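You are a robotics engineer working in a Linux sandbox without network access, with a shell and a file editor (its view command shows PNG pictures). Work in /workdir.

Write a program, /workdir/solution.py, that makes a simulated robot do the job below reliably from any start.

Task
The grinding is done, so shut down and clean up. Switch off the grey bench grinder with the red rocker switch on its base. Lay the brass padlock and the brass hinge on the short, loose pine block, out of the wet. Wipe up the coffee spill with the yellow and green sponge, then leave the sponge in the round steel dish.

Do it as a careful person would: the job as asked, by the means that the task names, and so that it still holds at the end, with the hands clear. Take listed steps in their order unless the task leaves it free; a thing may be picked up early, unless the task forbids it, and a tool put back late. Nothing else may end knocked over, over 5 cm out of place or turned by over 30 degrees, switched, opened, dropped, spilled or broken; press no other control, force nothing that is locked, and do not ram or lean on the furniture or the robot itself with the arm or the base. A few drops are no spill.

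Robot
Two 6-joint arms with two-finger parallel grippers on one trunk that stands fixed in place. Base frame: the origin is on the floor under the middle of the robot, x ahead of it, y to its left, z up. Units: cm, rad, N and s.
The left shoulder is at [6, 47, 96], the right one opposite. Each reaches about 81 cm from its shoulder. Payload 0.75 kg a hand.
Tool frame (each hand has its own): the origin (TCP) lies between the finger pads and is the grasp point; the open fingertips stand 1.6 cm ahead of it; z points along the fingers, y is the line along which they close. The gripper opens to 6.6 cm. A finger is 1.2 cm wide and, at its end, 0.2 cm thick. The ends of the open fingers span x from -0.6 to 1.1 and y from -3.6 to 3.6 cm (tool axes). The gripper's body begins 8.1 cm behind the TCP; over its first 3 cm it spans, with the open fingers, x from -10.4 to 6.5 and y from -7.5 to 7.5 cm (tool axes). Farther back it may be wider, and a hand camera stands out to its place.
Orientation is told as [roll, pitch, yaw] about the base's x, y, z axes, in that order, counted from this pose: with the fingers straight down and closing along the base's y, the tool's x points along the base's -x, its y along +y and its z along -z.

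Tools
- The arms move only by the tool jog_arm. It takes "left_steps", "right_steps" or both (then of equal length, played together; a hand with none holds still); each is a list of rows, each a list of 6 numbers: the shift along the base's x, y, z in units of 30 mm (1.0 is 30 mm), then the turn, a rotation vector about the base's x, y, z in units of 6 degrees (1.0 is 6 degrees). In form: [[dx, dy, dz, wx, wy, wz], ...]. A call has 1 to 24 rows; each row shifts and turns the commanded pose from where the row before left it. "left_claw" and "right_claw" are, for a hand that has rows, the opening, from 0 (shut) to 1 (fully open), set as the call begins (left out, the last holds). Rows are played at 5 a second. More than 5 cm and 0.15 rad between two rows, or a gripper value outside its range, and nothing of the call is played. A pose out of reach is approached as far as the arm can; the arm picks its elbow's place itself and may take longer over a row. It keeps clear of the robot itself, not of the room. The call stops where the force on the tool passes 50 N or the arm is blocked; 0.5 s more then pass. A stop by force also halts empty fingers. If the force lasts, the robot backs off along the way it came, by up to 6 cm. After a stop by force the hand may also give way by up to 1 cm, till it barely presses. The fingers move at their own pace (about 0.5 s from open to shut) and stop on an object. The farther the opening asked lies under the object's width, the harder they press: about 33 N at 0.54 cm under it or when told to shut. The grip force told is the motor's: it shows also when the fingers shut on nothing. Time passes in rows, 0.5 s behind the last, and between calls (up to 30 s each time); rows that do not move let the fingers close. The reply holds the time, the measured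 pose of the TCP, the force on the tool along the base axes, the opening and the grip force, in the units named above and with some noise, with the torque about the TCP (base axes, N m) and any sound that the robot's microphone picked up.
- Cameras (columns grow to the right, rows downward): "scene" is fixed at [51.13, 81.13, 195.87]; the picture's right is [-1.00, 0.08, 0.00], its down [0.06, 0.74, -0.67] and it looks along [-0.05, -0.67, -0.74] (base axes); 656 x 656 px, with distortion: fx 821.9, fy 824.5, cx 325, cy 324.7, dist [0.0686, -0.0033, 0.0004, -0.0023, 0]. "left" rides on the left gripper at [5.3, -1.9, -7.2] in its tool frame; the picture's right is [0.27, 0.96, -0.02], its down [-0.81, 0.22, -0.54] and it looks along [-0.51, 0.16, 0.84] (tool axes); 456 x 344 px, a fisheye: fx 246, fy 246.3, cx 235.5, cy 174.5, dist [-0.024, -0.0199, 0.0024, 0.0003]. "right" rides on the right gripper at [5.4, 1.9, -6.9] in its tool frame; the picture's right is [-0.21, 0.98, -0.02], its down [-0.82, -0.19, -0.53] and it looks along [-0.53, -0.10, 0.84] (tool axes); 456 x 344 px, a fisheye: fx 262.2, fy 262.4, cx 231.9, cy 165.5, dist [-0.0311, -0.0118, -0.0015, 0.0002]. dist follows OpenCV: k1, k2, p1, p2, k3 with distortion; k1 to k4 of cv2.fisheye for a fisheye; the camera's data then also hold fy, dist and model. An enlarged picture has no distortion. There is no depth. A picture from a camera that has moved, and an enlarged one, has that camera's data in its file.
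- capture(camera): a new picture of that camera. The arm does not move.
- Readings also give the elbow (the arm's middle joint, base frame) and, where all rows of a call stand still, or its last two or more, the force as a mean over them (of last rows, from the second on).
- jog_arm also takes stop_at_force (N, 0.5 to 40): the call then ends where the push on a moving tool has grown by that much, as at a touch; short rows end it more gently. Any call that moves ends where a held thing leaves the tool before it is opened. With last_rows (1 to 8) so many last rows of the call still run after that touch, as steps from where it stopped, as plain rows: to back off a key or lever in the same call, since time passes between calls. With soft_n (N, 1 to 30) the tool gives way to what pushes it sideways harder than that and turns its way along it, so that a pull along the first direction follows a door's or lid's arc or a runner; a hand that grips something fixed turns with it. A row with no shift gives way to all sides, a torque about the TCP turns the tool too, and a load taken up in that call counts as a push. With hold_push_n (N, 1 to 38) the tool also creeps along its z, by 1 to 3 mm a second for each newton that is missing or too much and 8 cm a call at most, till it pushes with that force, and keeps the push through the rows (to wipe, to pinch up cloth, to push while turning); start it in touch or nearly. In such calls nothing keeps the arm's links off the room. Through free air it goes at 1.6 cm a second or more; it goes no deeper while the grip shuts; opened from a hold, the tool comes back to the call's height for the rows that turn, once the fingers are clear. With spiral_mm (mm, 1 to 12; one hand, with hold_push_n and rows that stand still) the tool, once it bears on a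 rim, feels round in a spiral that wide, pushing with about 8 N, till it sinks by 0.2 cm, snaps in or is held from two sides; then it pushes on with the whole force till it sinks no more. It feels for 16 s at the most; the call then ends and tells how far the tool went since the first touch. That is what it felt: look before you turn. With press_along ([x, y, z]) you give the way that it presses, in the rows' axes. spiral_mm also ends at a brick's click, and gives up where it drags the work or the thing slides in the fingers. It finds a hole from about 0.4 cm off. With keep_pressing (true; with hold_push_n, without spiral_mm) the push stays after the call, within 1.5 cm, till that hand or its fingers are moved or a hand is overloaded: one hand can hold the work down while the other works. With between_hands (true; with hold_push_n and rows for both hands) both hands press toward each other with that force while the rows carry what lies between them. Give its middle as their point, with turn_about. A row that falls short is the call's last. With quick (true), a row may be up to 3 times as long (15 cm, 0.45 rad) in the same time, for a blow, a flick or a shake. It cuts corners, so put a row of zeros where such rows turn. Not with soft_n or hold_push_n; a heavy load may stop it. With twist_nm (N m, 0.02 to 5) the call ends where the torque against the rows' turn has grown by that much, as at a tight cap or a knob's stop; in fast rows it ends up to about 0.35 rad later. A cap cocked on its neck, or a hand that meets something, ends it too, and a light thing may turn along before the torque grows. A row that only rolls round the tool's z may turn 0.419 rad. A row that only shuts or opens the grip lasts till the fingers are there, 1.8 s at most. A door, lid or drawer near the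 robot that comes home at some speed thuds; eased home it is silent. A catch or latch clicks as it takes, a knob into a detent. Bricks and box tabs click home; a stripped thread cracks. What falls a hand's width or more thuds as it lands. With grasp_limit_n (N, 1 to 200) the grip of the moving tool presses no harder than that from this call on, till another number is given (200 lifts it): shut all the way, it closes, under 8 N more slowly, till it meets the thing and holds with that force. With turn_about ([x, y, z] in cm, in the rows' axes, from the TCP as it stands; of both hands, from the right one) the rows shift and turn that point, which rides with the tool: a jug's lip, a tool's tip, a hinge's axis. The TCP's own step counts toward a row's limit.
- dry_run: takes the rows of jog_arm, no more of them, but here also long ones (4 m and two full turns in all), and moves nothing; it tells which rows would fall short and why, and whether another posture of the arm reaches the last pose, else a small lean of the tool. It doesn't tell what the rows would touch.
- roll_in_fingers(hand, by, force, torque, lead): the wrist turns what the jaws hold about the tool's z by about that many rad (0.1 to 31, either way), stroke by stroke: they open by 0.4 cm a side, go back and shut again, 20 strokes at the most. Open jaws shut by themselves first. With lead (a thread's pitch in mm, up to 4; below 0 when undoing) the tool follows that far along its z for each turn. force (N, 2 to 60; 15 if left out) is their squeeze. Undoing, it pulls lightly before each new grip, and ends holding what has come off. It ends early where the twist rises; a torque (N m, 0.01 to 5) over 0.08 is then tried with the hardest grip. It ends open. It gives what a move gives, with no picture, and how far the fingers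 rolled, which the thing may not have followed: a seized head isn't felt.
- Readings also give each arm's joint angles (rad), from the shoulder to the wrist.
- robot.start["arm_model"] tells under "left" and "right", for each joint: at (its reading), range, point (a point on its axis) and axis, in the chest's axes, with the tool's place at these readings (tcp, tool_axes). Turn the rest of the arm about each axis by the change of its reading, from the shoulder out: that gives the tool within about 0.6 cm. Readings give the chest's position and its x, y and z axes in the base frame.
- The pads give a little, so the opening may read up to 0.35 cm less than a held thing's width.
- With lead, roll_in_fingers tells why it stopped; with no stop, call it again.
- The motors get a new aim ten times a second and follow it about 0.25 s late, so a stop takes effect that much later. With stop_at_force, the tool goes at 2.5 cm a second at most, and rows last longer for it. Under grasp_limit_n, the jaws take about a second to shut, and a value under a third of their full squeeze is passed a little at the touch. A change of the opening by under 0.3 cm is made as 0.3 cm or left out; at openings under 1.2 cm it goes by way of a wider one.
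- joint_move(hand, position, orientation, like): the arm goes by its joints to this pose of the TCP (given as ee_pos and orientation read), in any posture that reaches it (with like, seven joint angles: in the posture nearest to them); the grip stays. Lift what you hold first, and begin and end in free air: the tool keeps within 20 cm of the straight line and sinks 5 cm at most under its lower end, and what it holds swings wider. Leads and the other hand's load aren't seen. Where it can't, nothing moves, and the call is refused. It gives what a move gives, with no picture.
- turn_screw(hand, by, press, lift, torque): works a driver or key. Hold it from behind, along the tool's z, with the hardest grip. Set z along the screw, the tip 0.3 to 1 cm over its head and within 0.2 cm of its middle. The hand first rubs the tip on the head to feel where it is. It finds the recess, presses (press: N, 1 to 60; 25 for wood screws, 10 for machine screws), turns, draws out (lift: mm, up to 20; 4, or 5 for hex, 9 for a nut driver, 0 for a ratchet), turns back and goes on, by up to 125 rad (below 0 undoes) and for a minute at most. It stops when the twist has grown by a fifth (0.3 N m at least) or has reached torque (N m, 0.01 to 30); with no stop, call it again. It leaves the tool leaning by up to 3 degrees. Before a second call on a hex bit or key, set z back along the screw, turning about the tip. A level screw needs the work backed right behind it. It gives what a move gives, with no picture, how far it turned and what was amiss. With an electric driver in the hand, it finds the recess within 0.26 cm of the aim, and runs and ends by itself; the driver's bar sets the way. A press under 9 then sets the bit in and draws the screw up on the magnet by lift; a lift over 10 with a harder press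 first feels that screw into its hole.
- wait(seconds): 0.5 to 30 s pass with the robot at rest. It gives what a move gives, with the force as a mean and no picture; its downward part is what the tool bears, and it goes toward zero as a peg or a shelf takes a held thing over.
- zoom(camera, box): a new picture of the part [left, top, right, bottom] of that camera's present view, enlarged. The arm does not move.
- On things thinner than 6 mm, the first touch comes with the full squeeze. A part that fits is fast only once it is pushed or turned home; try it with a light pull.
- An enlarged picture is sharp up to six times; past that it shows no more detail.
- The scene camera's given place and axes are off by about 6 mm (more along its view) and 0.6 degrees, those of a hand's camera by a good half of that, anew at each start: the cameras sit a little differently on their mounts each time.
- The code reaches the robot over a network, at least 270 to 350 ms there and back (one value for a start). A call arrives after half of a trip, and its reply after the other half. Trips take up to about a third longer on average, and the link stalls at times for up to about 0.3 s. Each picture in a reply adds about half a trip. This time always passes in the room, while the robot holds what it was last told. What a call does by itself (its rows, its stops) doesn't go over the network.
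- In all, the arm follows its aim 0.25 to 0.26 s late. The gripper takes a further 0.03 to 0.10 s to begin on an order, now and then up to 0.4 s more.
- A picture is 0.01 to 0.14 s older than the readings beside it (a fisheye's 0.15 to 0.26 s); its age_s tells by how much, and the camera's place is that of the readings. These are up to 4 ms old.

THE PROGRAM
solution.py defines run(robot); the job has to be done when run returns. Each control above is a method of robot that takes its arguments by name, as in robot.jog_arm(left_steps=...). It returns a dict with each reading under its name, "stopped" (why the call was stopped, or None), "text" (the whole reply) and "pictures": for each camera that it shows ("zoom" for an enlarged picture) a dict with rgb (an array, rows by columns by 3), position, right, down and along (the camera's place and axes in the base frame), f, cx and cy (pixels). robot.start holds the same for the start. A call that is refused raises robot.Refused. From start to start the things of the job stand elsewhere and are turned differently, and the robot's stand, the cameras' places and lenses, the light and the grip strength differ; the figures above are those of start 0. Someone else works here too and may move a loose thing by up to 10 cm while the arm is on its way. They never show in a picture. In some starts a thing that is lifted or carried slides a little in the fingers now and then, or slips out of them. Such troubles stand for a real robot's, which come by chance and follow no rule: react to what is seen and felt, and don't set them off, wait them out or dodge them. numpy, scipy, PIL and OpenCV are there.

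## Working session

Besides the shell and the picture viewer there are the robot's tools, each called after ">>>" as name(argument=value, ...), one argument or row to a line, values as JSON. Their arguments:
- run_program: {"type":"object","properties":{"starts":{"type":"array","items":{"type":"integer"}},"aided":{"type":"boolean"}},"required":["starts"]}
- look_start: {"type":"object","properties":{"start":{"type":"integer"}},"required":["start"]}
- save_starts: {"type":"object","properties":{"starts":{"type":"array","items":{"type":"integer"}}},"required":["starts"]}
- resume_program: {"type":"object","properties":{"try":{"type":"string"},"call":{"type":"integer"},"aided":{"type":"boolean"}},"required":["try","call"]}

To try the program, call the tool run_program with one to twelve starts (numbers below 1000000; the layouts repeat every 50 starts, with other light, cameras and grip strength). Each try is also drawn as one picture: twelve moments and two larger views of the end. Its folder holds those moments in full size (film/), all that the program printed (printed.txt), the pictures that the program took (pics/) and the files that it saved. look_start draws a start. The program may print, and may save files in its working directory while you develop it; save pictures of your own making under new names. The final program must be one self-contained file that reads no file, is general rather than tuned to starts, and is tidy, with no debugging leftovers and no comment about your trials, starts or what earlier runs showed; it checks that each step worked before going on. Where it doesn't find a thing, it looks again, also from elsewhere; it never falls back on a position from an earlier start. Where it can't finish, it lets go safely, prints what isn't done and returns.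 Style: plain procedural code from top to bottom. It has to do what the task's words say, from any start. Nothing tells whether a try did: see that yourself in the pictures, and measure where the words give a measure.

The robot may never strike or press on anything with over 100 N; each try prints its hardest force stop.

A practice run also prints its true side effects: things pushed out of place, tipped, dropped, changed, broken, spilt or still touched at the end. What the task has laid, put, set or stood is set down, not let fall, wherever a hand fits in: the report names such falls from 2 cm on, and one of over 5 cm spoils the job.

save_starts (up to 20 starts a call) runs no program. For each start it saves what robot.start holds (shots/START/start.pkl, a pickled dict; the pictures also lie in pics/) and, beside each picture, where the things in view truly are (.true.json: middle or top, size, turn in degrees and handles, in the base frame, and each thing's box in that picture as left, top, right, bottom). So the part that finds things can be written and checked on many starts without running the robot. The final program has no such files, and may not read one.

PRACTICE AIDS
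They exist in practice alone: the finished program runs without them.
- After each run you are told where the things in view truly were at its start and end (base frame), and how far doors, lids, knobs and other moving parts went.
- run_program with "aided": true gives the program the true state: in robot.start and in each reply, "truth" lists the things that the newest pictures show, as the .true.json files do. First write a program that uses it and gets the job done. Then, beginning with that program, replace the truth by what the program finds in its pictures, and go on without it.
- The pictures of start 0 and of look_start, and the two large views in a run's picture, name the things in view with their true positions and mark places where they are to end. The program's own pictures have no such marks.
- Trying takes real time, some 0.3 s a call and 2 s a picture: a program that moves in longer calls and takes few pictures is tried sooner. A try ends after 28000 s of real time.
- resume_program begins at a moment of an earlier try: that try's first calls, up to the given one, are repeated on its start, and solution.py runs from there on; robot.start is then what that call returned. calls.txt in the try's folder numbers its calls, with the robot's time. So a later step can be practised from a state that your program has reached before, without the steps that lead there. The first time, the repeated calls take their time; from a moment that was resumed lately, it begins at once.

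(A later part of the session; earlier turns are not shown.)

```bash
cd /workdir && wc -l src/*.py && cat src/5_job.py
```

```text
  110 src/1_head.py
  260 src/2_see.py
  146 src/3_hand.py
  223 src/4_arm.py
  810 src/5_job.py
 1549 total
# ---------------------------------------------------------------- picking and placing

TARGET = {'padlock': 'block', 'hinge': 'block', 'sponge': 'dish'}
OPENING = {'padlock': 0.9, 'hinge': 0.42, 'sponge': 1.0, 'dish': 0.5}
HELD_GAP = {'padlock': (3.0, 4.8), 'hinge': (0.25, 1.0), 'dish': (0.15, 1.2)}
LEAN = {'padlock': 30, 'hinge': 25, 'sponge': 20}  # a leant hand stays back from what stands beyond
# Where the fingertips go along a thing, and the hand's yaw against it.
GRIPS = {'padlock': [(0, 0), (0, 180)], 'hinge': [(0, 0), (0, 180)],
         'sponge': [(-1.2, 0), (1.2, 180)]}
LIFT = {'padlock': 8, 'hinge': 8, 'sponge': 10}  # takes it over the block and what lies on that
INSIDE = 39.0  # this far ahead of the robot, a held thing is well within the bench's front edge


def nearer_hand(place):
    return min(SHOULDER, key=lambda hand: apart(place, SHOULDER[hand]))


def same_place(one, other):
    return apart(one['place'], other['place']) < 0.8


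def raised(pic, height):
    """A picture in which things that lie this high are found as if they lay on the bench."""
    return dict(pic, position=pic['position'] - height * UP)


def without(pic, name, thing):
    """A picture with a known thing blanked out."""
    top = shape(name)[0] * [1.06, 1.06, 1]
    pixels = project(pic, placed(thing, np.r_[top, top * [1, 1, 0]]))
    usable = pic['usable'].copy()
    cv2.fillConvexPoly(usable, cv2.convexHull(np.rint(pixels).astype(np.int32)), 0)
    return dict(pic, usable=usable)


def look_alike(rig, name, fit):
    """Whether a fit already showed on the map while the thing itself was taken from elsewhere."""
    earlier = rig['map without'].get(name)
    return earlier is not None and refine(earlier, name, fit)['score'] > fit['score'] - 0.1


def take_stock(rig):
    """Make a new map and find the things on it, each one where the larger ones leave room."""
    survey(rig)
    chart, known, things = rig['map'], rig['things'], {}
    for name in ('sponge', 'dish', 'plank', 'block', 'hinge', 'padlock'):
        fits = [refine(chart, name, known[name])] if name in known else []
        fits = [fit for fit in fits if fit['score'] > SURE[name] - 0.2]
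        if not fits or not same_place(fits[0], known[name]):
            fits = [fit for fit in search(chart, name) if not look_alike(rig, name, fit)] or fits
        if fits:
            things[name] = fits[0]
            chart = without(chart, name, fits[0])
    rig.update({'things': things, 'charted': dict(things), 'bare map': chart})


def search_bench(rig):
    """Pictures of the whole bench from the hands' cameras."""
    pictures = []
    for hand, ways in (('left', (-60, -40, -20, 10, 40)), ('right', (45, 25, 5))):
        rise(rig, hand)
        for way in ways:
            tip = at(SHOULDER[hand] + 28 * unit(way), 22)
            move(rig, hand, tip, tool_axes(way, 0), claw=1)
            pictures.append(dict(look(rig, hand), middle=tip + 14 * unit(way)))
        park(rig, hand)
    return pictures


def look_over(rig, place):
    """A picture of a place from the nearer hand, which goes away again."""
    hand = nearer_hand(place)
    way = bearing(hand, place)
    rise(rig, hand)
    move(rig, hand, at(place - 6 * unit(way), 13), tool_axes(way, 15), claw=1)
    pic = look(rig, hand)
    park(rig, hand)
    return pic


def locate(rig, name):
    """A thing as the map shows it, or else as the hands' cameras find it, or None."""
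    if name not in rig['things']:
        fits = [fit for pic in search_bench(rig) for fit in search(pic, name, pic['middle'], 22)]
        if fits:
            rig['things'][name] = max(fits, key=lambda fit: fit['score'])
    return rig['things'].get(name)


def spot(pic, name, thing, others=()):
    """The best fit of a thing in a picture, where it was last seen or up to a hand's width off."""
    fits = [refine(pic, name, thing)]
    for other in others:
        pic = without(pic, *other)
    fits += find(pic, name, thing['place'], 11, 2)
    best = max(fits, key=lambda fit: fit['score'] - 0.008 * apart(fit['place'], thing['place']))
    best['yaw'] = thing['yaw'] + wrap(best['yaw'] - thing['yaw'], 360 if name == 'padlock' else 180)
    return best


def strain(rig, hand, tip, yaw, lean):
    """How near a pose takes the arm to the end of its reach, or its wrist to a flip or its stop."""
    axes = tool_axes(yaw, lean)
    return (3 * max(0, stretch(rig, hand, tip, axes) - FULL_STRETCH + 1)
            + 0.5 * max(0, 16 - wrist_bend(rig, hand, tip, axes))
            + 0.2 * max(0, abs(wrap(yaw - bearing(hand, tip))) - 135))


def crowding(rig, hand, tip, axes, gap, aim=None):
    """How deep the fingers or the camera would reach into a tall thing other than the one aimed at."""
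    finger = np.array([TIP, [1.5, 1.4, -1.4], [2.5, 3.0, -3.2]]) + [0, gap / 2, 0]
    parts = np.r_[finger - TIP, finger * [1, -1, 1] - TIP, [rig[hand]['seat']]] @ axes.T + tip
    sizes = np.r_[[0.4] * 6, 1.8]
    depths = [sizes - np.maximum(outside(name, thing, parts), parts[:, 2] - BENCH - HEIGHT[name])
              for name, thing in rig['things'].items() if name != aim and HEIGHT[name] > 3]
    return np.max(depths, initial=-9)


def grip_pose(thing, grip):
    """The fingertips' place and the hand's yaw for this grip on a thing."""
    return thing['place'] + grip[0] * unit(thing['yaw']), thing['yaw'] + grip[1]


def gripped_thing(tip, yaw, grip):
    """Where a thing lies that the fingertips hold with this grip."""
    return {'place': tip - grip[0] * unit(yaw - grip[1]), 'yaw': yaw - grip[1]}


def grip_cost(rig, hand, name, grip, lean):
    """Low for a grip within easy reach that keeps the hand's bulk off the things that stand tall."""
    place, yaw = grip_pose(rig['things'][name], grip)
    poses, forward, low = [(place, yaw)], 15, 0.3
    if name == 'sponge':
        poses = [(place + ahead * unit(yaw), yaw + turn) for ahead in (-4, 2.5) for turn in (-6, 6)]
        forward, low = heading(2 * rig['things']['dish']['place'] + rig['spill'].mean(0) - 3 * place), 1.3
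    depth = max(crowding(rig, hand, at(tip, low), tool_axes(way, lean), 6.6 * OPENING[name], name)
                for tip, way in poses)
    return (max(strain(rig, hand, at(tip, 4), way, lean) for tip, way in poses) + 5 * max(0, depth + 0.3)
            + 0.15 * abs(lean - LEAN[name]) - np.cos(np.radians(yaw - forward)))


def grip_costs(rig, hand, name):
    return {(grip, lean): grip_cost(rig, hand, name, grip, lean)
            for grip in GRIPS[name] for lean in range(-20, 41, 5)}


def best_hand(rig, name):
    """The hand that takes a thing most easily and still reaches the place that it goes to."""
    goal = at(rig['things'][TARGET[name]]['place'], 6)
    return min(SHOULDER, key=lambda hand: min(grip_costs(rig, hand, name).values())
               + strain(rig, hand, goal + 2 * unit(bearing(hand, goal)), bearing(hand, goal), 35)
               + 0.05 * apart(goal, SHOULDER[hand]))


def creep(rig, hand, contact, way, axes, early=0.45, late=0.6, give=0.4):
    """Step along a line till something clicks or holds the hand up; tells whether it was held up.

    Friction stalls the joints for a few steps too, so an early stall has to last longer to count.
    """
    lag, clicks = 0.0, rig['clicks']
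    for _ in range(40):
        before = (hand_pose(rig, hand)[0] - contact) @ way
        if before > late or lag > (give if before > -early else 1.7) or rig['clicks'] != clicks:
            break
        if not move(rig, hand, contact + (before + 0.3) * way, axes):
            break
        gain = (hand_pose(rig, hand)[0] - contact) @ way - before
        lag = 0.0 if gain > 0.18 else lag + 0.3 - gain
        if lag > 0.2 and rig['reply'][hand + '_contact_force'][2] > 13:
            break
    return lag > 0


def holds_well(rig, hand, name):
    least, most = HELD_GAP[name]
    return holds(rig, hand) and least < finger_gap(rig, hand) < most


def hover_over(rig, hand, name):
    """Bring the open hand over a thing, following it if it is moved; gives grip and lean, or None."""
    thing, chosen, stayed = rig['things'][name], None, False
    others = [other for other in rig['things'].items() if other[0] != name]
    for _ in range(6):
        costs = grip_costs(rig, hand, name)
        near = stayed and costs[chosen] < min(costs.values()) + 2
        chosen = chosen if near else min(costs, key=costs.get)
        place, yaw = grip_pose(thing, chosen[0])
        axes = tool_axes(yaw, chosen[1])
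        if near:
            settle(rig, hand, at(place - 1.5 * unit(yaw), 5.5), axes, 0.4)
        else:
            move(rig, hand, at(place - 5 * unit(yaw) - 1.5 * unit(bearing(hand, place)), 9), axes, claw=1)
        seen = spot(look(rig, hand), name, thing, others)
        if seen['score'] < SURE[name] - 0.1:
            return None
        stayed = apart(seen['place'], thing['place']) < 1.5 and abs(seen['yaw'] - thing['yaw']) < 12
        thing = rig['things'][name] = seen
        if near and stayed:
            return chosen
    return None


def beside_sponge(sponge, lean, side, depth, clearance, turn, height=1.3):
    """The pose with one finger this far past the sponge's near end and this far off its side."""
    yaw = sponge['yaw']
    edge = sponge['place'] + (depth - 4.7) * unit(yaw) + side * (3.2 + clearance) * unit(yaw + 90)
    yaw = yaw + side * turn
    return at(edge - 0.6 * unit(yaw) - side * 3.3 * unit(yaw + 90), height), tool_axes(yaw, lean)


def square_sponge(rig, hand, sponge, lean):
    """Nudge the sponge's near end with both fingers, which fixes where that end lies; or None."""
    settle(rig, hand, *beside_sponge(sponge, lean, 1, -1.4, 0.1, 0, 4.5), 0.4, step=2)
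    settle(rig, hand, *beside_sponge(sponge, lean, 1, -1.4, 0.1, 0), 0.3, step=1.5)
    seen = spot(look(rig, hand), 'sponge', sponge)
    if seen['score'] < 0.4 or apart(seen['place'], sponge['place']) > 1.6:
        return None
    sponge = dict(sponge, place=placed(sponge, [0, within(sponge, seen['place'])[1], 0]))
    set_claw(rig, hand, 0.6)
    settle(rig, hand, *beside_sponge(sponge, lean, 1, 0.9, 0.1, 0), 0.3, step=1)
    sponge['place'] += (within(sponge, hand_pose(rig, hand)[0])[0] + 5.3) * unit(sponge['yaw'])
    move(rig, hand, *beside_sponge(sponge, lean, 1, -0.6, 0.1, 0), step=2)
    set_claw(rig, hand, 1)
    return sponge


def grip_sponge(rig, hand, grip, lean):
    """Slip the fingers on from the sponge's end one by one, for it is nearly as wide as they open."""
    sponge = dict(rig['things']['sponge'], yaw=grip_pose(rig['things']['sponge'], grip)[1])
    side = np.copysign(1, wrap(sponge['yaw'] - bearing(hand, sponge['place'])))
    for first in (1.1, 1.3, 0.9):
        seen = square_sponge(rig, hand, sponge, lean)
        if seen is None:
            return False
        move(rig, hand, *beside_sponge(seen, lean, side, -0.4, 0.55, -16), step=2)
        settle(rig, hand, *beside_sponge(seen, lean, side, first, 0.55, -16), step=2)
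        for stage in ((first, -0.15, -16), (first, -0.5, 4), (2.6, -0.4, 4)):
            move(rig, hand, *beside_sponge(seen, lean, side, *stage), step=1)
        depth = 0.7
        for _ in range(4):
            sponge = rig['things']['sponge'] = spot(look(rig, hand), 'sponge', seen)
            before, depth = depth, within(sponge, hand_pose(rig, hand)[0])[0] + 5.3
            if not before + 0.3 < depth < 3.5:
                break
            move(rig, hand, *beside_sponge(sponge, lean, side, min(depth + 2, 4.3), 0.1, 0), step=1)
        if depth > 2.9:
            set_claw(rig, hand, 0.55)
            if finger_force(rig, hand) > 4:
                return True
            set_claw(rig, hand, 1)
        tip, axes = hand_pose(rig, hand)
        move(rig, hand, tip + (max(depth, 0) + 2) * unit(heading(axes[:, 0])), step=1)
        sponge = spot(look(rig, hand), 'sponge', sponge)
    return False


def grip_brass(rig, hand, name, grip, lean):
    """Shut the fingers on the padlock's body or on the hinge's knuckle."""
    thing = rig['things'][name]
    place, yaw = grip_pose(thing, grip)
    axes = tool_axes(yaw, lean)
    set_claw(rig, hand, OPENING[name])
    settle(rig, hand, at(place, max(HEIGHT[name] + 1, 2)), axes, 0.2, step=1.5)
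    seen = refine(look(rig, hand), name, thing)
    if seen['score'] < 0.7 * thing['score']:
        return False
    floor = 0.55 * abs(np.sin(np.radians(lean))) + (HEIGHT[name] if name == 'hinge' else 0)
    creep(rig, hand, at(grip_pose(seen, grip)[0], floor), -UP, axes, late=0.6 if name == 'hinge' else -0.3)
    set_claw(rig, hand, 0)
    if holds_well(rig, hand, name):
        return True
    set_claw(rig, hand, max(OPENING[name], min(1, (finger_gap(rig, hand) + 1.8) / 6.6)))
    return False


def pick(rig, hand, name):
    """Grip a thing on the bench; gives how it lies in the hand and where it was taken, or None."""
    chosen = hover_over(rig, hand, name)
    if chosen is None:
        return None
    gripped = grip_sponge(rig, hand, *chosen) if name == 'sponge' else grip_brass(rig, hand, name, *chosen)
    if not gripped:
        return None
    thing, (tip, axes) = rig['things'].pop(name), hand_pose(rig, hand)
    rig[hand]['taken'] = name, tip, axes
    rig['map without'][name] = without(rig['bare map'], name, thing)
    return {'grip': (within(thing, tip)[0], 0) if name == 'sponge' else chosen[0], 'lean': chosen[1],
            'height': tip[2] - BENCH, 'home': (tip, axes)}


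def held_thing(rig, hand, held):
    tip, axes = hand_pose(rig, hand)
    return gripped_thing(tip - held['height'] * UP, heading(-axes[:, 0]), held['grip'])


def room_for(rig, name, place, yaw, margin):
    """Whether a thing, lying so, keeps this distance from the things that stand tall."""
    thing = {'place': place, 'yaw': yaw}
    edges = within(thing, outline(name, thing))
    (back, right), (front, left) = edges.min(0), edges.max(0)
    area = placed(thing, np.mgrid[back:front:20j, right:left:14j, 0:1].reshape(3, -1).T)
    return all(outside(other, known, area).min() > margin
               for other, known in rig['things'].items() if HEIGHT[other] > 3)


def way_is_free(rig, name, first, last, yaw):
    places = np.linspace(first, last, 2 + int(2 * apart(first, last)))[1:]
    return all(room_for(rig, name, place, yaw, 0.6) for place in places)


def pose_on_block(rig, hand, name, held):
    """The place, yaw and lean that lay a brass part on the block's free half, or its far one."""
    block = rig['things']['block']
    way, taken = rig.get('free end', (bearing(hand, block['place']), 0))
    block = facing(block, way)
    options = []
    for yaw in block['yaw'] + np.arange(0, 360, 15):
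        edges = within(block, outline(name, gripped_thing(block['place'], yaw, held['grip'])))
        (back, right), (front, left) = edges.min(0), edges.max(0)
        along = max(6.5 - front, taken + 1.8 - back)
        place = placed(block, [min(along, 5.3), -(left + right) / 4, 0])
< truncated lines 329-488 >
...), tool_axes(way, 25), claw=1)
        rocker = find_rocker(look(rig, hand), hint + [0, aside, 0], 16)
        if rocker is not None:
            way = bearing(hand, rocker)
            settle(rig, hand, at(rocker - 12 * unit(way), 7.5), tool_axes(way, 40), 0.6)
            closer = find_rocker(look(rig, hand), rocker, 6)
            return rocker if closer is None else closer
    return None


def finger_lean(rig, hand, face):
    """The lean at which the fingers reach the rocker with the hand clear of things, or None."""
    way = bearing(hand, face)
    for lean in range(44, 65, 2):
        axes = tool_axes(way, lean)
        tips = [at(face + ahead * unit(way), 3.4) for ahead in (-3, -1.5, 0.6)]
        clear = all(crowding(rig, hand, tip, axes, 0) < -0.4 for tip in tips)
        bent = wrist_bend(rig, hand, tips[0], axes) > 0
        if clear and bent and stretch(rig, hand, tips[-1], axes) < FULL_STRETCH:
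            return lean
    return None


def press_with_fingers(rig, hand, face, lean):
    """Push the rocker's raised upper half with the shut fingers."""
    way = bearing(hand, face)
    axes, forward = tool_axes(way, lean), unit(way)
    set_claw(rig, hand, 0)
    for back, height in ((4.5, 7), (2.8, 3.6)):
        settle(rig, hand, at(face - back * forward, height), axes, 0.4, step=1.5)
        look(rig, hand)
    for height in (3.35, 3.0, 3.7):
        settle(rig, hand, at(face - 2 * forward, height), axes, 0.2)
        creep(rig, hand, at(face, height), forward, axes, 1.4, 1.8, 0.9)
        move(rig, hand, at(face - 2.8 * forward, height + 0.5), axes, step=1.5)
        if switched_off(rig):
            break
    move(rig, hand, at(face - 4 * forward, 9), axes, step=2)
    move(rig, hand, at(face - 15 * forward, TRAVEL), tool_axes(way, 30))


def grip_dish(rig, hand, way):
    """Take the dish by its near wall, the hand leant so that it reaches far along this bearing."""
    side = np.sign(rig[hand]['seat'][1])
    axes, inward = tool_axes(way - 45 * side, 35, 21 * side), unit(way + 45 * side)
    for attempt in range(4):
        dish = rig['things']['dish']
        move(rig, hand, at(dish['place'] - 8 * inward, 7 if attempt else 9), axes, claw=OPENING['dish'])
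        seen = rig['things']['dish'] = spot(look(rig, hand), 'dish', dish)
        if seen['score'] < (0.35 if apart(seen['place'], dish['place']) < 1.5 else 0.55):
            return False
        if attempt and apart(seen['place'], dish['place']) < 1:
            break
    settle(rig, hand, at(seen['place'] - 7.8 * inward, 5.8), axes, 0.3)
    settle(rig, hand, at(seen['place'] - 6.4 * inward, 2.2), axes, 0.2, step=1)
    set_claw(rig, hand, 0)
    return holds_well(rig, hand, 'dish')


def slide_dish(rig, hand, tip, axes):
    """Slide the held dish over the bench in a straight line; tells whether it is still held."""
    start = at(hand_pose(rig, hand)[0], tip[2] - BENCH)
    for place in np.linspace(start, tip, 2 + int(apart(start, tip) / 3))[1:]:
        if holds(rig, hand):
            move(rig, hand, place, axes, step=1.2)
    return holds(rig, hand)


def push_dish(rig, hand, rocker, offset, axes):
    """Ease the held dish against the rocker, tipped forward on its foot so that its rim stays low."""
    forward = unit(0)
    for aside, tilt in ((0, 4), (0, 0), (0.9, 4), (-0.9, 4)):
        turn = Rotation.from_euler('y', tilt, degrees=True).as_matrix()
        foot = at(rocker + [DISH_FOOT - DISH_RIM, aside, 0], -tilt / 30)
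        contact = foot + turn @ (offset - DISH_FOOT * forward)
        if switched_off(rig) or not slide_dish(rig, hand, contact - 2.5 * forward, turn @ axes):
            return
        look(rig, hand)
        creep(rig, hand, contact, forward, turn @ axes, 0.9, 1.5, 0.9)
        slide_dish(rig, hand, contact - 3 * forward, turn @ axes)


def press_with_dish(rig, hand, rocker):
    """Push a rocker that the fingers cannot reach with the dish's rim, and put the dish back."""
    home = None
    for _ in range(5):
        if locate(rig, 'dish') is None:
            return
        if home is not None and switched_off(rig) and apart(rig['things']['dish']['place'], home) < 3:
            return
        if grip_dish(rig, hand, bearing(hand, rocker)):
            tip, axes = hand_pose(rig, hand)
            rig[hand]['taken'] = 'dish', tip, axes
            offset = tip - rig['things']['dish']['place']
            home = rig['things']['dish']['place'] if home is None else home
            push_dish(rig, hand, rocker, offset, axes)
            if slide_dish(rig, hand, home + offset, axes):
                settle(rig, hand, home + offset, axes, 0.3)
        let_go(rig, hand, 'dish')
        take_stock(rig)


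def switch_off_grinder(rig):
    hint = find_rocker(rig['map'], MAP_MIDDLE, MAP_HALF)
    hints = [] if hint is None else [hint]
    hints += [at(SHOULDER[hand] + 78 * unit(way), 0) for hand, way in (('right', 15), ('left', -15))]
    for hint in hints:
        hand = nearer_hand(hint)
        rocker = sight_rocker(rig, hand, hint)
        if rocker is not None:
            face = rocker - 1.3 * unit(bearing(hand, rocker))
            lean = finger_lean(rig, hand, face)
            if lean is not None:
                press_with_fingers(rig, hand, face, lean)
            if not switched_off(rig):
                press_with_dish(rig, hand, rocker)
        park(rig, hand)
        if rocker is not None:
            break
    return switched_off(rig)


# ---------------------------------------------------------------- the brass parts

def fit_on_block(rig, pic, name, inset):
    """The best fit of a part this far within the block's edges; it counts more where it was laid."""
    block = rig['things']['block']
    fits = find(raised(pic, HEIGHT['block']), name, block['place'], 7, 3)
    for fit in fits:
        if outside('block', block, fit['place']) > -inset:
            fit['score'] = 0
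        elif name in rig['laid'] and apart(fit['place'], block['place'] + rig['laid'][name]) < 2:
            fit['score'] += 0.3
    return max(fits, key=lambda fit: fit['score'])


def lies_on_block(rig, name):
    """Whether a part lies on the block; a hand takes a closer look where the map leaves a doubt."""
    block, elsewhere = locate(rig, 'block'), rig['things'].get(name)
    if block is None:
        return False
    fit, needed = fit_on_block(rig, rig['map'], name, 1), 0.9
    signs = [fit['score'] > needed, elsewhere is None, name in rig['laid']]
    if any(signs) and not all(signs):
        fit = fit_on_block(rig, look_over(rig, block['place']), name, -0.5)
        needed = 0.75 if elsewhere is None else max(0.85, elsewhere['score'] - 0.1)
    if fit['score'] > needed:
        block = facing(block, heading(block['place'] - fit['place']))
        rig['free end'] = block['yaw'], within(block, outline(name, fit))[:, 0].max()
    return fit['score'] > needed


def lay_on_block(rig, name):
    for attempt in range(7):
        if lies_on_block(rig, name):
            return True
        if attempt % 3 == 2:
            rig['things'].pop(name, None)  # the map may mistake it, so let the hands look for it
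        if 'block' in rig['things'] and locate(rig, name) is not None:
            hand = best_hand(rig, name)
            held = pick(rig, hand, name)
            if held is not None:
                put(rig, hand, name, held)
        take_stock(rig)
    return lies_on_block(rig, name)


# ---------------------------------------------------------------- the spill and the sponge

def strokes(rig, wet, yaw):
    """The sponge's way in sideways strokes over the wet places, and how well it covers them.

    It keeps clear of the block and the dish, but a stroke may end against one where the wet does.
    """
    frame = {'place': wet.mean(0), 'yaw': yaw}
    cells = within(frame, wet)
    low, high = cells.min(0), cells.max(0)
    spread = max(2.5, (high[0] - low[0]) / 2 - 2)
    ends, depth = [], np.zeros(len(wet))
    for lane in (low[0] + high[0]) / 2 + spread * np.array([1, 0, -1]):
        free = [s for s in np.arange(min(low[1] - 1.5, -6), max(high[1] + 1.5, 6), 0.25)
                if room_for(rig, 'sponge', placed(frame, [lane, s, 0]), yaw, 0.8)]
        if not free:
            continue
        free = max(np.split(free, np.flatnonzero(np.diff(free) > 0.3) + 1), key=len)
        first = np.clip(low[1] + 1.6, free[0] - 1.6, free[0])
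        last = np.clip(high[1] - 1.6, free[-1], free[-1] + 1.6)
        entry = free.mean() if ends else free[0]
        stroke = [placed(frame, [lane, s, 0]) for s in (entry, first, last, free.mean())]
        if not ends or way_is_free(rig, 'sponge', ends[-1], stroke[0], yaw):
            ends += stroke
            across = 3.1 + np.minimum(cells[:, 1] - first, last - cells[:, 1])
            depth = np.maximum(depth, np.minimum(4.7 - abs(cells[:, 0] - lane), across))
    return ends, ramp(depth, 0, 1.2).mean()


def wipe(rig, hand, held, wet, press):
    """Press the held sponge on the bench and rub it over the wet places."""
    way, height = bearing(hand, wet.mean(0)), max(0.8, held['height'] - press)
    plans = []
    for yaw in way + np.arange(-90, 91, 10):
        ends, cover = strokes(rig, wet, yaw)
        if ends:
            effort = max(strain(rig, hand, at(end, height), yaw, held['lean']) for end in ends)
            plans.append((cover - effort / 50 - abs(yaw - way) / 5000, yaw, ends))
    if not plans:
        return
    _, yaw, ends = max(plans, key=lambda plan: plan[0])
    landings = [ends[0] + step * unit(angle) for step in range(8) for angle in range(0, 360, 30)]
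    landing = next((place for place in landings if room_for(rig, 'sponge', place, yaw, 1.5)
                    and way_is_free(rig, 'sponge', place, ends[0], yaw)), ends[0])
    tips = [end + held['grip'][0] * unit(yaw) for end in [landing] + ends + [np.mean(ends, 0)]]
    axes = tool_axes(yaw, held['lean'])
    if carry(rig, hand, 'sponge', held, tips[0], axes):
        settle(rig, hand, at(tips[0], held['height'] + 6.5), axes, 0.5, step=2.5)
        look(rig, hand)
    path = [at(tips[0], height + lift) for lift in (3, 1.5, 0.6, 0)]
    for first, last in zip(tips, tips[1:]):
        count = int(apart(first, last) / 5 + 1.9)
        path += [at(tip, height) for tip in np.linspace(first, last, count)[1:]]
    for tip in path:
        if holds(rig, hand):
            move(rig, hand, tip, axes, step=1.3)


def bench_only(rig, pic):
    """A picture with the block and the dish blanked out, each where a nudge may have left it."""
    blanked = pic
    for name in ('block', 'dish'):
        if name in rig['things']:
            seen = refine(pic, name, rig['things'][name])
            if seen['score'] > SURE[name] - 0.2:
                rig['things'][name] = seen
            blanked = without(blanked, name, rig['things'][name])
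    return blanked


def spill_left(rig, pic, unseen=False):
    """What a picture shows to be left of the spill, on request with the part that it does not show."""
    pic = bench_only(rig, pic)
    wet = still_wet(pic, rig['spill'])
    if unseen:
        pixels = project(pic, rig['spill'][None]).astype(np.float32)
        wet = np.r_[wet, rig['spill'][cv2.remap(pic['usable'], pixels, None, cv2.INTER_NEAREST)[0] == 0]]
    return wet


def map_spill(rig):
    """The places that the spill covers, as seen from afar and from close by, or None."""
    spill = find_spill(rig['bare map'])
    if spill is None:
        found = [find_spill(bench_only(rig, pic), pic['middle'], 22) for pic in search_bench(rig)]
        spill = max((wet for wet in found if wet is not None), key=len, default=None)
    if spill is None:
        return None
    closer = find_spill(bench_only(rig, look_over(rig, spill.mean(0))), spill.mean(0), 12)
    return spill if closer is None else np.unique(np.rint(np.r_[spill, closer] * 4) / 4, axis=0)


def lies_in_dish(rig):
    sponge, dish = rig['things'].get('sponge'), rig['things'].get('dish')
    return sponge is not None and dish is not None and apart(sponge['place'], dish['place']) < 3.5


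def wipe_spill(rig):
    """Wipe till the bench is seen to be dry, then set the sponge in the dish."""
    rig['spill'] = wet = map_spill(rig)
    if wet is None:
        return False
    middle = wet.mean(0)
    aside = max((middle + 13 * unit(way) for way in range(0, 360, 15)),  # there the hand hides little
                key=lambda place: apart(place, rig['map']['position']) + 3 * min(place[0], INSIDE))
    for _ in range(5):
        if locate(rig, 'sponge') is not None and locate(rig, 'dish') is not None:
            hand = best_hand(rig, 'sponge')
            held = pick(rig, hand, 'sponge')
            for turn in range(4):
                if held is not None and len(wet) > 12 and holds(rig, hand):
                    wipe(rig, hand, held, wet, 0.35 + 0.15 * turn)
                    if carry(rig, hand, 'sponge', held, aside, hand_pose(rig, hand)[1]):
                        wet = spill_left(rig, scene_picture(rig), unseen=turn == 0)
            if held is not None and holds(rig, hand):
                put(rig, hand, 'sponge', held)
        take_stock(rig)
        if lies_in_dish(rig):
            break
    left = max(len(spill_left(rig, pic)) for pic in (rig['map'], look_over(rig, middle)))
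    return left < 0.03 * len(rig['spill'])


# ---------------------------------------------------------------- the job

def empty_hands(rig):
    """Put back what a hand still holds, and take the hands away."""
    for hand in SHOULDER:
        if holds(rig, hand) and 'taken' in rig[hand]:
            name, tip, axes = rig[hand]['taken']
            set_down(rig, hand, name, tip, axes)
            let_go(rig, hand, name)
        park(rig, hand)


def do_job(rig, done):
    """Take the steps in their order, each only when the one before is seen to have worked."""
    take_stock(rig)
    done['switch off the grinder'] = switch_off_grinder(rig)
    if not done['switch off the grinder']:
        return
    for name in ('padlock', 'hinge'):
        done[f'lay the {name} on the block'] = lay_on_block(rig, name)
        if not done[f'lay the {name} on the block']:
            return
    done['wipe up the spill'] = wipe_spill(rig)
    done['leave the sponge in the dish'] = lies_in_dish(rig)
    for name in ('padlock', 'hinge'):
        done[f'lay the {name} on the block'] = lay_on_block(rig, name)


def run(robot):
    rig = new_rig(robot)
    done = dict.fromkeys(['switch off the grinder', 'lay the padlock on the block',
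                          'lay the hinge on the block', 'wipe up the spill',
                          'leave the sponge in the dish'], False)
    try:
        do_job(rig, done)
    except (robot.Refused, ValueError, cv2.error) as trouble:
        print('Stopped early:', trouble)
    empty_hands(rig)
    left = [step for step in done if not done[step]]
    print('Not done: ' + ', '.join(left) if left else 'All done.')
```

```bash
cd /workdir && cat src/4_arm.py && cat dev/mk.sh && cat dev/hook.py
```

```text
# ---------------------------------------------------------------- moving the arms

WRIST = 20.0  # from the wrist's middle to the TCP
ARM_LENGTH = 60.6  # from the shoulder to the wrist, in two nearly equal links
FULL_STRETCH = 59.3  # the farthest that the wrist works from the shoulder
TRAVEL = 11.0  # the fingertips' height over the bench between two places
# How far friction keeps each joint behind its aim, in rad; the shoulder's is for a full stretch.
FRICTION_LAG = np.array([2.2, 22, 0, 8, 2.2, 3.2, 3.5]) / 1000


def tool_axes(yaw, lean=0.0, side=0.0):
    """Fingers down and closing across yaw, then their tips leant toward yaw and to its left."""
    return Rotation.from_euler('ZXY', [yaw, side, -lean], degrees=True).as_matrix() @ DOWN


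def bearing(hand, place):
    return heading(place - SHOULDER[hand])


def uncorrected(rig, hand, tip, axes):
    """What the motors have to read for the hand to be at this pose on the map."""
    error = rig[hand]['error']
    axes = Rotation.from_rotvec(-error[:3]).as_matrix() @ axes
    return tip - error[3:] - axes @ TIP, axes


def stretch(rig, hand, tip, axes):
    place, axes = uncorrected(rig, hand, tip, axes)
    return np.linalg.norm(place - WRIST * axes[:, 2] - SHOULDER[hand])


def wrist_bend(rig, hand, tip, axes):
    """How much more steeply than the forearm the tool points down; near zero the wrist may flip."""
    place, axes = uncorrected(rig, hand, tip, axes)
    wrist = place - WRIST * axes[:, 2] - SHOULDER[hand]
    length = np.linalg.norm(wrist)
    forearm = np.arccos(min(1, length / ARM_LENGTH)) - np.arcsin(wrist[2] / length)
    return np.degrees(np.arctan2(-axes[2, 2], axes[:, 2] @ unit(heading(wrist))) - forearm)


def drawn_in(rig, hand, tip, axes, most):
    """A place, shifted toward the shoulder as far as it takes to keep the stretch under a bound."""
    for _ in range(3):
        tip = tip - max(0, stretch(rig, hand, tip, axes) - most) * unit(bearing(hand, tip))
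    return tip


def about_shoulder(hand, place, axes):
    """A pose as radius, bearing, height, yaw against the bearing, lean and side lean."""
    yaw, side, pitch = Rotation.from_matrix(axes @ DOWN).as_euler('ZXY', degrees=True)
    way = bearing(hand, place)
    return np.array([apart(place, SHOULDER[hand]), way, place[2], wrap(yaw - way), -pitch, side])


def rows_between(hand, first, last, step):
    """Rows that swing the hand round its shoulder from one read pose to another."""
    first, last = about_shoulder(hand, *first), about_shoulder(hand, *last)
    for count in range(2, 300):
        way = np.linspace(first, last, count)
        places = [SHOULDER[hand] * [1, 1, 0] + w[0] * unit(w[1]) + w[2] * UP for w in way]
        axes = Rotation.from_matrix([tool_axes(w[1] + w[3], w[4], w[5]) for w in way])
        shifts, turns = np.diff(places, axis=0), (axes[1:] * axes[:-1].inv()).as_rotvec()
        if max(np.linalg.norm(shifts, axis=1)) <= step and max(np.linalg.norm(turns, axis=1)) <= 0.12:
            break
    return np.c_[shifts / 3, np.degrees(turns) / 6]


def joint_rows(rig, hand, angles):
    """For each joint, the row that moves the hand as turning that joint does, per rad."""
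    model = rig['robot'].start['arm_model'][hand]
    points, axes = np.vstack([model['point'], model['tcp']]), np.array(model['axis'])
    for k in reversed(range(len(axes))):
        turn = Rotation.from_rotvec(axes[k] * (angles[k] - model['at'][k]))
        points[k:], axes[k:] = turn.apply(points[k:] - points[k]) + points[k], turn.apply(axes[k:])
    return np.c_[np.cross(axes, points[-1] - points[:-1]) / 3, np.degrees(axes) / 6]


def lead_joints(rig, hand, rows):
    """The rows with the lead added that each joint needs against friction where it turns back."""
    angles, lead = np.array(rig['reply'][hand + '_joint angles']), rig[hand]['lead']
    basis, resting, led = joint_rows(rig, hand, angles), angles, []
    for row in rows:
        angles = angles + np.clip(np.linalg.lstsq(basis.T, row, rcond=1e-3)[0], -0.4, 0.4)
        moving, before, earlier = abs(angles - resting) > FRICTION_LAG / 10, lead, basis
        basis = joint_rows(rig, hand, angles)
        load = (np.sin(angles[1] + 0.2) + np.sin(angles[1] + angles[3])) / 2
        lag = FRICTION_LAG * [1, load, 1, 1, 1, 1, 1]
        lead = np.where(moving, np.sign(angles - resting) * lag, lead)
        resting = np.where(moving, angles, resting)
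        turning, row = (lead - before) @ earlier, row + lead @ (basis - earlier)
        led += [turning, row] if np.linalg.norm(turning) > 0.15 else [turning + row]
    rig[hand]['lead'] = lead
    return np.array(led).tolist()


def jog(rig, hand, rows, claw=None):
    """Play rows with one hand; tells whether they ran to their end."""
    options = {} if claw is None else {hand + '_claw': claw}
    for first in range(0, len(rows), 24):
        rig['reply'] = rig['robot'].jog_arm(**{hand + '_steps': rows[first:first + 24]}, **options)
        rig['clicks'] += 'click' in rig['reply']['text']
        if rig['reply']['stopped']:
            rig[hand]['lead'] = np.zeros(7)
            return False
    return True


def set_claw(rig, hand, claw):
    for _ in range(3):
        if jog(rig, hand, [[0.0] * 6] * 3, claw):
            break


def finger_gap(rig, hand):
    return rig['reply'][hand + '_finger_gap']


def finger_force(rig, hand):
    return rig['reply'][hand + '_finger_force']


def holds(rig, hand):
    return finger_gap(rig, hand) > 0.12 and finger_force(rig, hand) > 1.5


def move(rig, hand, tip, axes=None, step=3.5, claw=None):
    """One move of the fingertips toward a place on the map; the soft arm ends a little off it."""
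    axes = hand_pose(rig, hand)[1] if axes is None else axes
    goal = uncorrected(rig, hand, drawn_in(rig, hand, tip, axes, FULL_STRETCH + 0.6), axes)
    for _ in range(4):
        rows = rows_between(hand, read_pose(rig['reply'], hand), goal, step)
        if jog(rig, hand, lead_joints(rig, hand, rows) + [[0.0] * 6], claw):
            return True
        # A soft thing that shifts in the grip is told as having left it while the fingers still press.
        if 'left the tool' not in rig['reply']['text'] or not holds(rig, hand):
            break
    return False


def settle(rig, hand, tip, axes, tolerance=0.15, step=3.5):
    """Move, then make up for what the arm falls short; tells whether it came near the place."""
    for _ in range(5):
        if not move(rig, hand, tip, axes, step):
            return False
        miss = np.linalg.norm((hand_pose(rig, hand)[0] - tip) * [1, 1, 0.5])
        if miss < tolerance:
            break
    return miss < 1.0


def rise(rig, hand, height=TRAVEL):
    """Lift the hand, and draw it in as far as its reach requires."""
    tip, axes = hand_pose(rig, hand)
    if tip[2] < BENCH + height - 1:
        move(rig, hand, drawn_in(rig, hand, at(tip, height), axes, FULL_STRETCH), step=2)


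def park(rig, hand):
    """Put the hand beside the trunk, where it hides nothing, and right its wrist if that flipped."""
    robot, place = rig['robot'], np.array([9.0, np.sign(SHOULDER[hand][1]) * 21, 108.5])
    way = bearing(hand, place)
    if apart(hand_pose(rig, hand)[0], place) > 5:
        rise(rig, hand)
        move(rig, hand, place, tool_axes(way))
    if abs(rig['reply'][hand + '_joint angles'][4]) > 2:
        with suppress(robot.Refused):
            rig['reply'] = robot.joint_move(
                hand=hand, position=place.tolist(), orientation=[0, 0, float(np.radians(way))],
                like=robot.start[hand + '_joint angles'])


def look(rig, hand):
    """A new picture of the hand's camera, laid on the map."""
    return locate_hand(rig, hand, rig['robot'].capture(camera=hand)['pictures'][hand])


def pinhole(pic):
    return np.array([[pic['f'], 0, pic['cx']], [0, pic['f'], pic['cy']], [0, 0, 1]]) @ camera_axes(pic)


def scene_picture(rig):
    """A sharp picture of the whole scene, joined from four enlarged quarters."""
    scene = rig['robot'].start['pictures']['scene']
    rows, columns = scene['rgb'].shape[:2]
    chart = {key: np.array(scene[key]) for key in ('position', 'right', 'down', 'along')}
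    chart.update(f=2 * scene['f'], cx=2 * scene['cx'], cy=2 * scene['cy'],
                 rgb=np.zeros((2 * rows, 2 * columns, 3), np.uint8),
                 usable=np.zeros((2 * rows, 2 * columns), np.uint8))
    for left, top in ((0, 0), (0.48, 0), (0, 0.48), (0.48, 0.48)):
        box = np.array([left, top, left + 0.52, top + 0.52]) * [columns, rows, columns, rows]
        tile = rig['robot'].zoom(camera='scene', box=box.astype(int).tolist())['pictures']['zoom']
        layers = np.dstack([tile['rgb'], np.full(tile['rgb'].shape[:2], 255, np.uint8)])
        layers = cv2.warpPerspective(layers, pinhole(chart) @ np.linalg.inv(pinhole(tile)),
                                     (2 * columns, 2 * rows), flags=cv2.INTER_CUBIC)
        whole = ~grow(layers[..., 3] < 255, 2)
        chart['rgb'][whole], chart['usable'][whole] = layers[whole, :3], 1
    rgb, shown, _ = top_view(chart, (50, 20), (22, 70), 0, 2)
    chart['wood'] = wood_colour(rgb[shown])
    return chart


def survey(rig):
    for hand in SHOULDER:
        park(rig, hand)
    rig['map'] = scene_picture(rig)


def new_rig(robot):
    """All that the program knows about the robot and the bench; take_stock() adds the maps."""
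    rig = {'robot': robot, 'reply': robot.start,
           'clicks': 0,  # how many have been heard
           'things': {},  # where each thing was last seen
           'charted': {},  # where each thing lies on the newest map
           'map without': {},  # for each thing that was picked up, the rest of the bench at that time
           'laid': {},  # where each thing was set down, from the middle of the block or the dish
           'hidden': {'padlock': [], 'hinge': [], 'sponge': []}}  # goals that the arm hid from view
    for hand in SHOULDER:
        mount = camera_mount(robot.start, hand)
        rig[hand] = {'mount': mount, 'seat': mount['position'], 'open views': [],
                     'error': np.zeros(6), 'lead': np.zeros(7)}
    return rig


#!/bin/bash
# mk.sh [extra files]: solution.py = sources + dev hooks + extras; "mk.sh final" = sources only
cd /workdir
if [ "$1" = final ]; then cat src/[0-9]_*.py > solution.py; else cat src/[0-9]_*.py dev/hook.py "$@" > solution.py; fi
python3 -m py_compile solution.py && rm -rf __pycache__ && wc -l solution.py

# ---- dev hooks
import pickle, time
np.set_printoptions(precision=2,suppress=True,linewidth=170)
_STD=('time_s','left_','right_','chest','right joints','left joints')
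_log=open('log.txt','w'); _n=[0]
def LOG(*a): print(*a,file=_log,flush=True)
def SHOW(rig,hand,tag='',out=print):
    r=rig['reply']; tip,axes=hand_pose(rig,hand); v=about_shoulder(hand,tip,axes)
    out(tag,'t%.0f'%r['time_s'],hand[0],tip-[0,0,BENCH],'r%.1f ylS'%v[0],np.r_[wrap(v[1]+v[3]),v[4:]].round(1),'W%.1f'%stretch(rig,hand,tip,axes),'F',np.round(r[hand+'_contact_force']),'gap',r[hand+'_finger_gap'],r[hand+'_finger_force'],[l[:200] for l in r['text'].split('\n') if not l.startswith(_STD)] or '')
_jog=jog
def jog(rig,hand,rows,claw=None):
    import sys
    ok=_jog(rig,hand,rows,claw); f=sys._getframe(1)
    while f.f_code.co_name in('move','settle','set_claw'): f=f.f_back
    SHOW(rig,hand,'  %s[%d]'%(f.f_code.co_name,len(rows)),LOG)
    if 'out of reach' in rig['reply']['text']: print('SHORT(%s)'%f.f_code.co_name,end=' ')
    q=rig['reply'][hand+'_joint angles']
    if abs(q[4])>1.6: print('Q5(%s %.1f)'%(f.f_code.co_name,q[4]),end=' ')
    if not ok and 'left the' in rig['reply']['text']: print('LEFT(%s %.1f %.0fN)'%(f.f_code.co_name,finger_gap(rig,hand),finger_force(rig,hand)),end=' ')
    elif not ok: SHOW(rig,hand,'STOP in %s'%f.f_code.co_name)
    return ok
def SZ(rig,P,rad=14):
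    sc=rig['robot'].start['pictures']['scene']; u=project(dict(sc,model=None),P); r=rad*sc['f']/np.linalg.norm(np.array(P)-sc['position']); u=np.clip(u,r,656-r)
    z=rig['robot'].zoom(camera='scene',box=[int(u[0]-r),int(u[1]-r),int(u[0]+r),int(u[1]+r)]); _n[0]+=1
    cv2.imwrite('d%03d_z.png'%_n[0],z['pictures']['zoom']['rgb'][...,::-1]); return z
_look=look
def look(rig,hand):
    e0=rig[hand]['error']; pic=_look(rig,hand); _n[0]+=1; e=rig[hand]['error']; pic['located']=e is not e0
    SHOW(rig,hand,'LOOK %d %s err %s %s'%(_n[0],pic['located'],np.degrees(e[:3]).round(1),e[3:]),LOG)
    cv2.imwrite('d%03d_%s.png'%(_n[0],hand[0]),pic['rgb'][...,::-1]); pickle.dump(pic,open('d%03d.pkl'%_n[0],'wb')); return pic
_survey=survey
def survey(rig):
    _survey(rig); _n[0]+=1; LOG('SURVEY',_n[0]); pickle.dump(rig['map'],open('map%03d.pkl'%_n[0],'wb'))
def _fmt(o):
    if isinstance(o,dict): return '{'+' '.join('%s=%s'%(k[:3],_fmt(v)) for k,v in o.items())+'}' if len(o)<7 else '{..}'
    if isinstance(o,(tuple,list)): return '('+','.join(map(_fmt,o))+')' if len(o)<5 else '[%d]'%len(o)
    if isinstance(o,(float,np.floating)): return '%.2f'%o
    if isinstance(o,np.ndarray): return str(o.round(1)) if o.size<7 else 'arr%d'%len(o)
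    return str(o)
def _trace(name):
    f=globals()[name]
    def g(*a,**k):
        r=f(*a,**k); LOG('>',name,*[x for x in a if isinstance(x,str)],'->',_fmt(a[0]['things'] if name=='take_stock' else r)); return r
    globals()[name]=g
for _f in 'take_stock spot find_rocker finger_lean pick put hover_over grip_dish pose_in_dish pose_on_block lies_on_block lies_in_dish search_bench still_wet target_stayed set_down grip_sponge'.split():
    if _f in globals(): _trace(_f)
_creep=creep
def creep(rig,hand,contact,way,*a,**k):
    r=_creep(rig,hand,contact,way,*a,**k); LOG('> creep ended',hand_pose(rig,hand)[0]-contact,'clicks',rig['clicks']); SZ(rig,hand_pose(rig,hand)[0]+4*way*[1,1,0],11); return r
_sp=scene_picture
def scene_picture(rig):
    import sys
    m=_sp(rig)
    if sys._getframe(1).f_code.co_name!='survey': _n[0]+=1; LOG('SCENE',_n[0]); pickle.dump(m,open('map%03d.pkl'%_n[0],'wb'))
    return m
_lg=let_go
def let_go(rig,hand,name):
    p=hand_pose(rig,hand)[0]; _lg(rig,hand,name); SZ(rig,p,11)
_sob=fit_on_block
def fit_on_block(rig,pic,name,*a):
    r=_sob(rig,pic,name,*a); print('%s%s%.2f'%('HAND ' if 'located' in pic else '',name[0].upper(),r['score']),end=' '); return r
_sb=search_bench
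def search_bench(rig): print('SEARCH',end=' '); return _sb(rig)
_sw=spill_left
def spill_left(*a,**k):
    r=_sw(*a,**k); print('wet%d'%len(r),end=' '); return r
_wi=within
def within(thing,place):
    import sys
    r=_wi(thing,place); f=sys._getframe(1)
    if f.f_code.co_name=='grip_sponge':
        L=f.f_locals; print('%s%.1f/%.0f'%('' if L['depth']!=0.7 else '|',r[0]+5.3,L['side']*wrap(thing['yaw']-heading(-hand_pose(L['rig'],L['hand'])[1][:,0]))),end=' ')
    return r
_gc=green_change
def green_change(*a):
    r=_gc(*a); print('g%.2f'%r,end=' '); return r
_ts=target_stayed
def target_stayed(*a):
    r=_ts(*a); print('T%d'%r,end=' '); return r
_pk=pick
def pick(rig,hand,name):
    r=_pk(rig,hand,name); print('%s:%s%s'%(hand[0],name[:3],'' if r else ' FAIL'),end=' '); return r
_gd=grip_dish
def grip_dish(*a):
    r=_gd(*a); print('dish%d'%r,end=' '); return r
```

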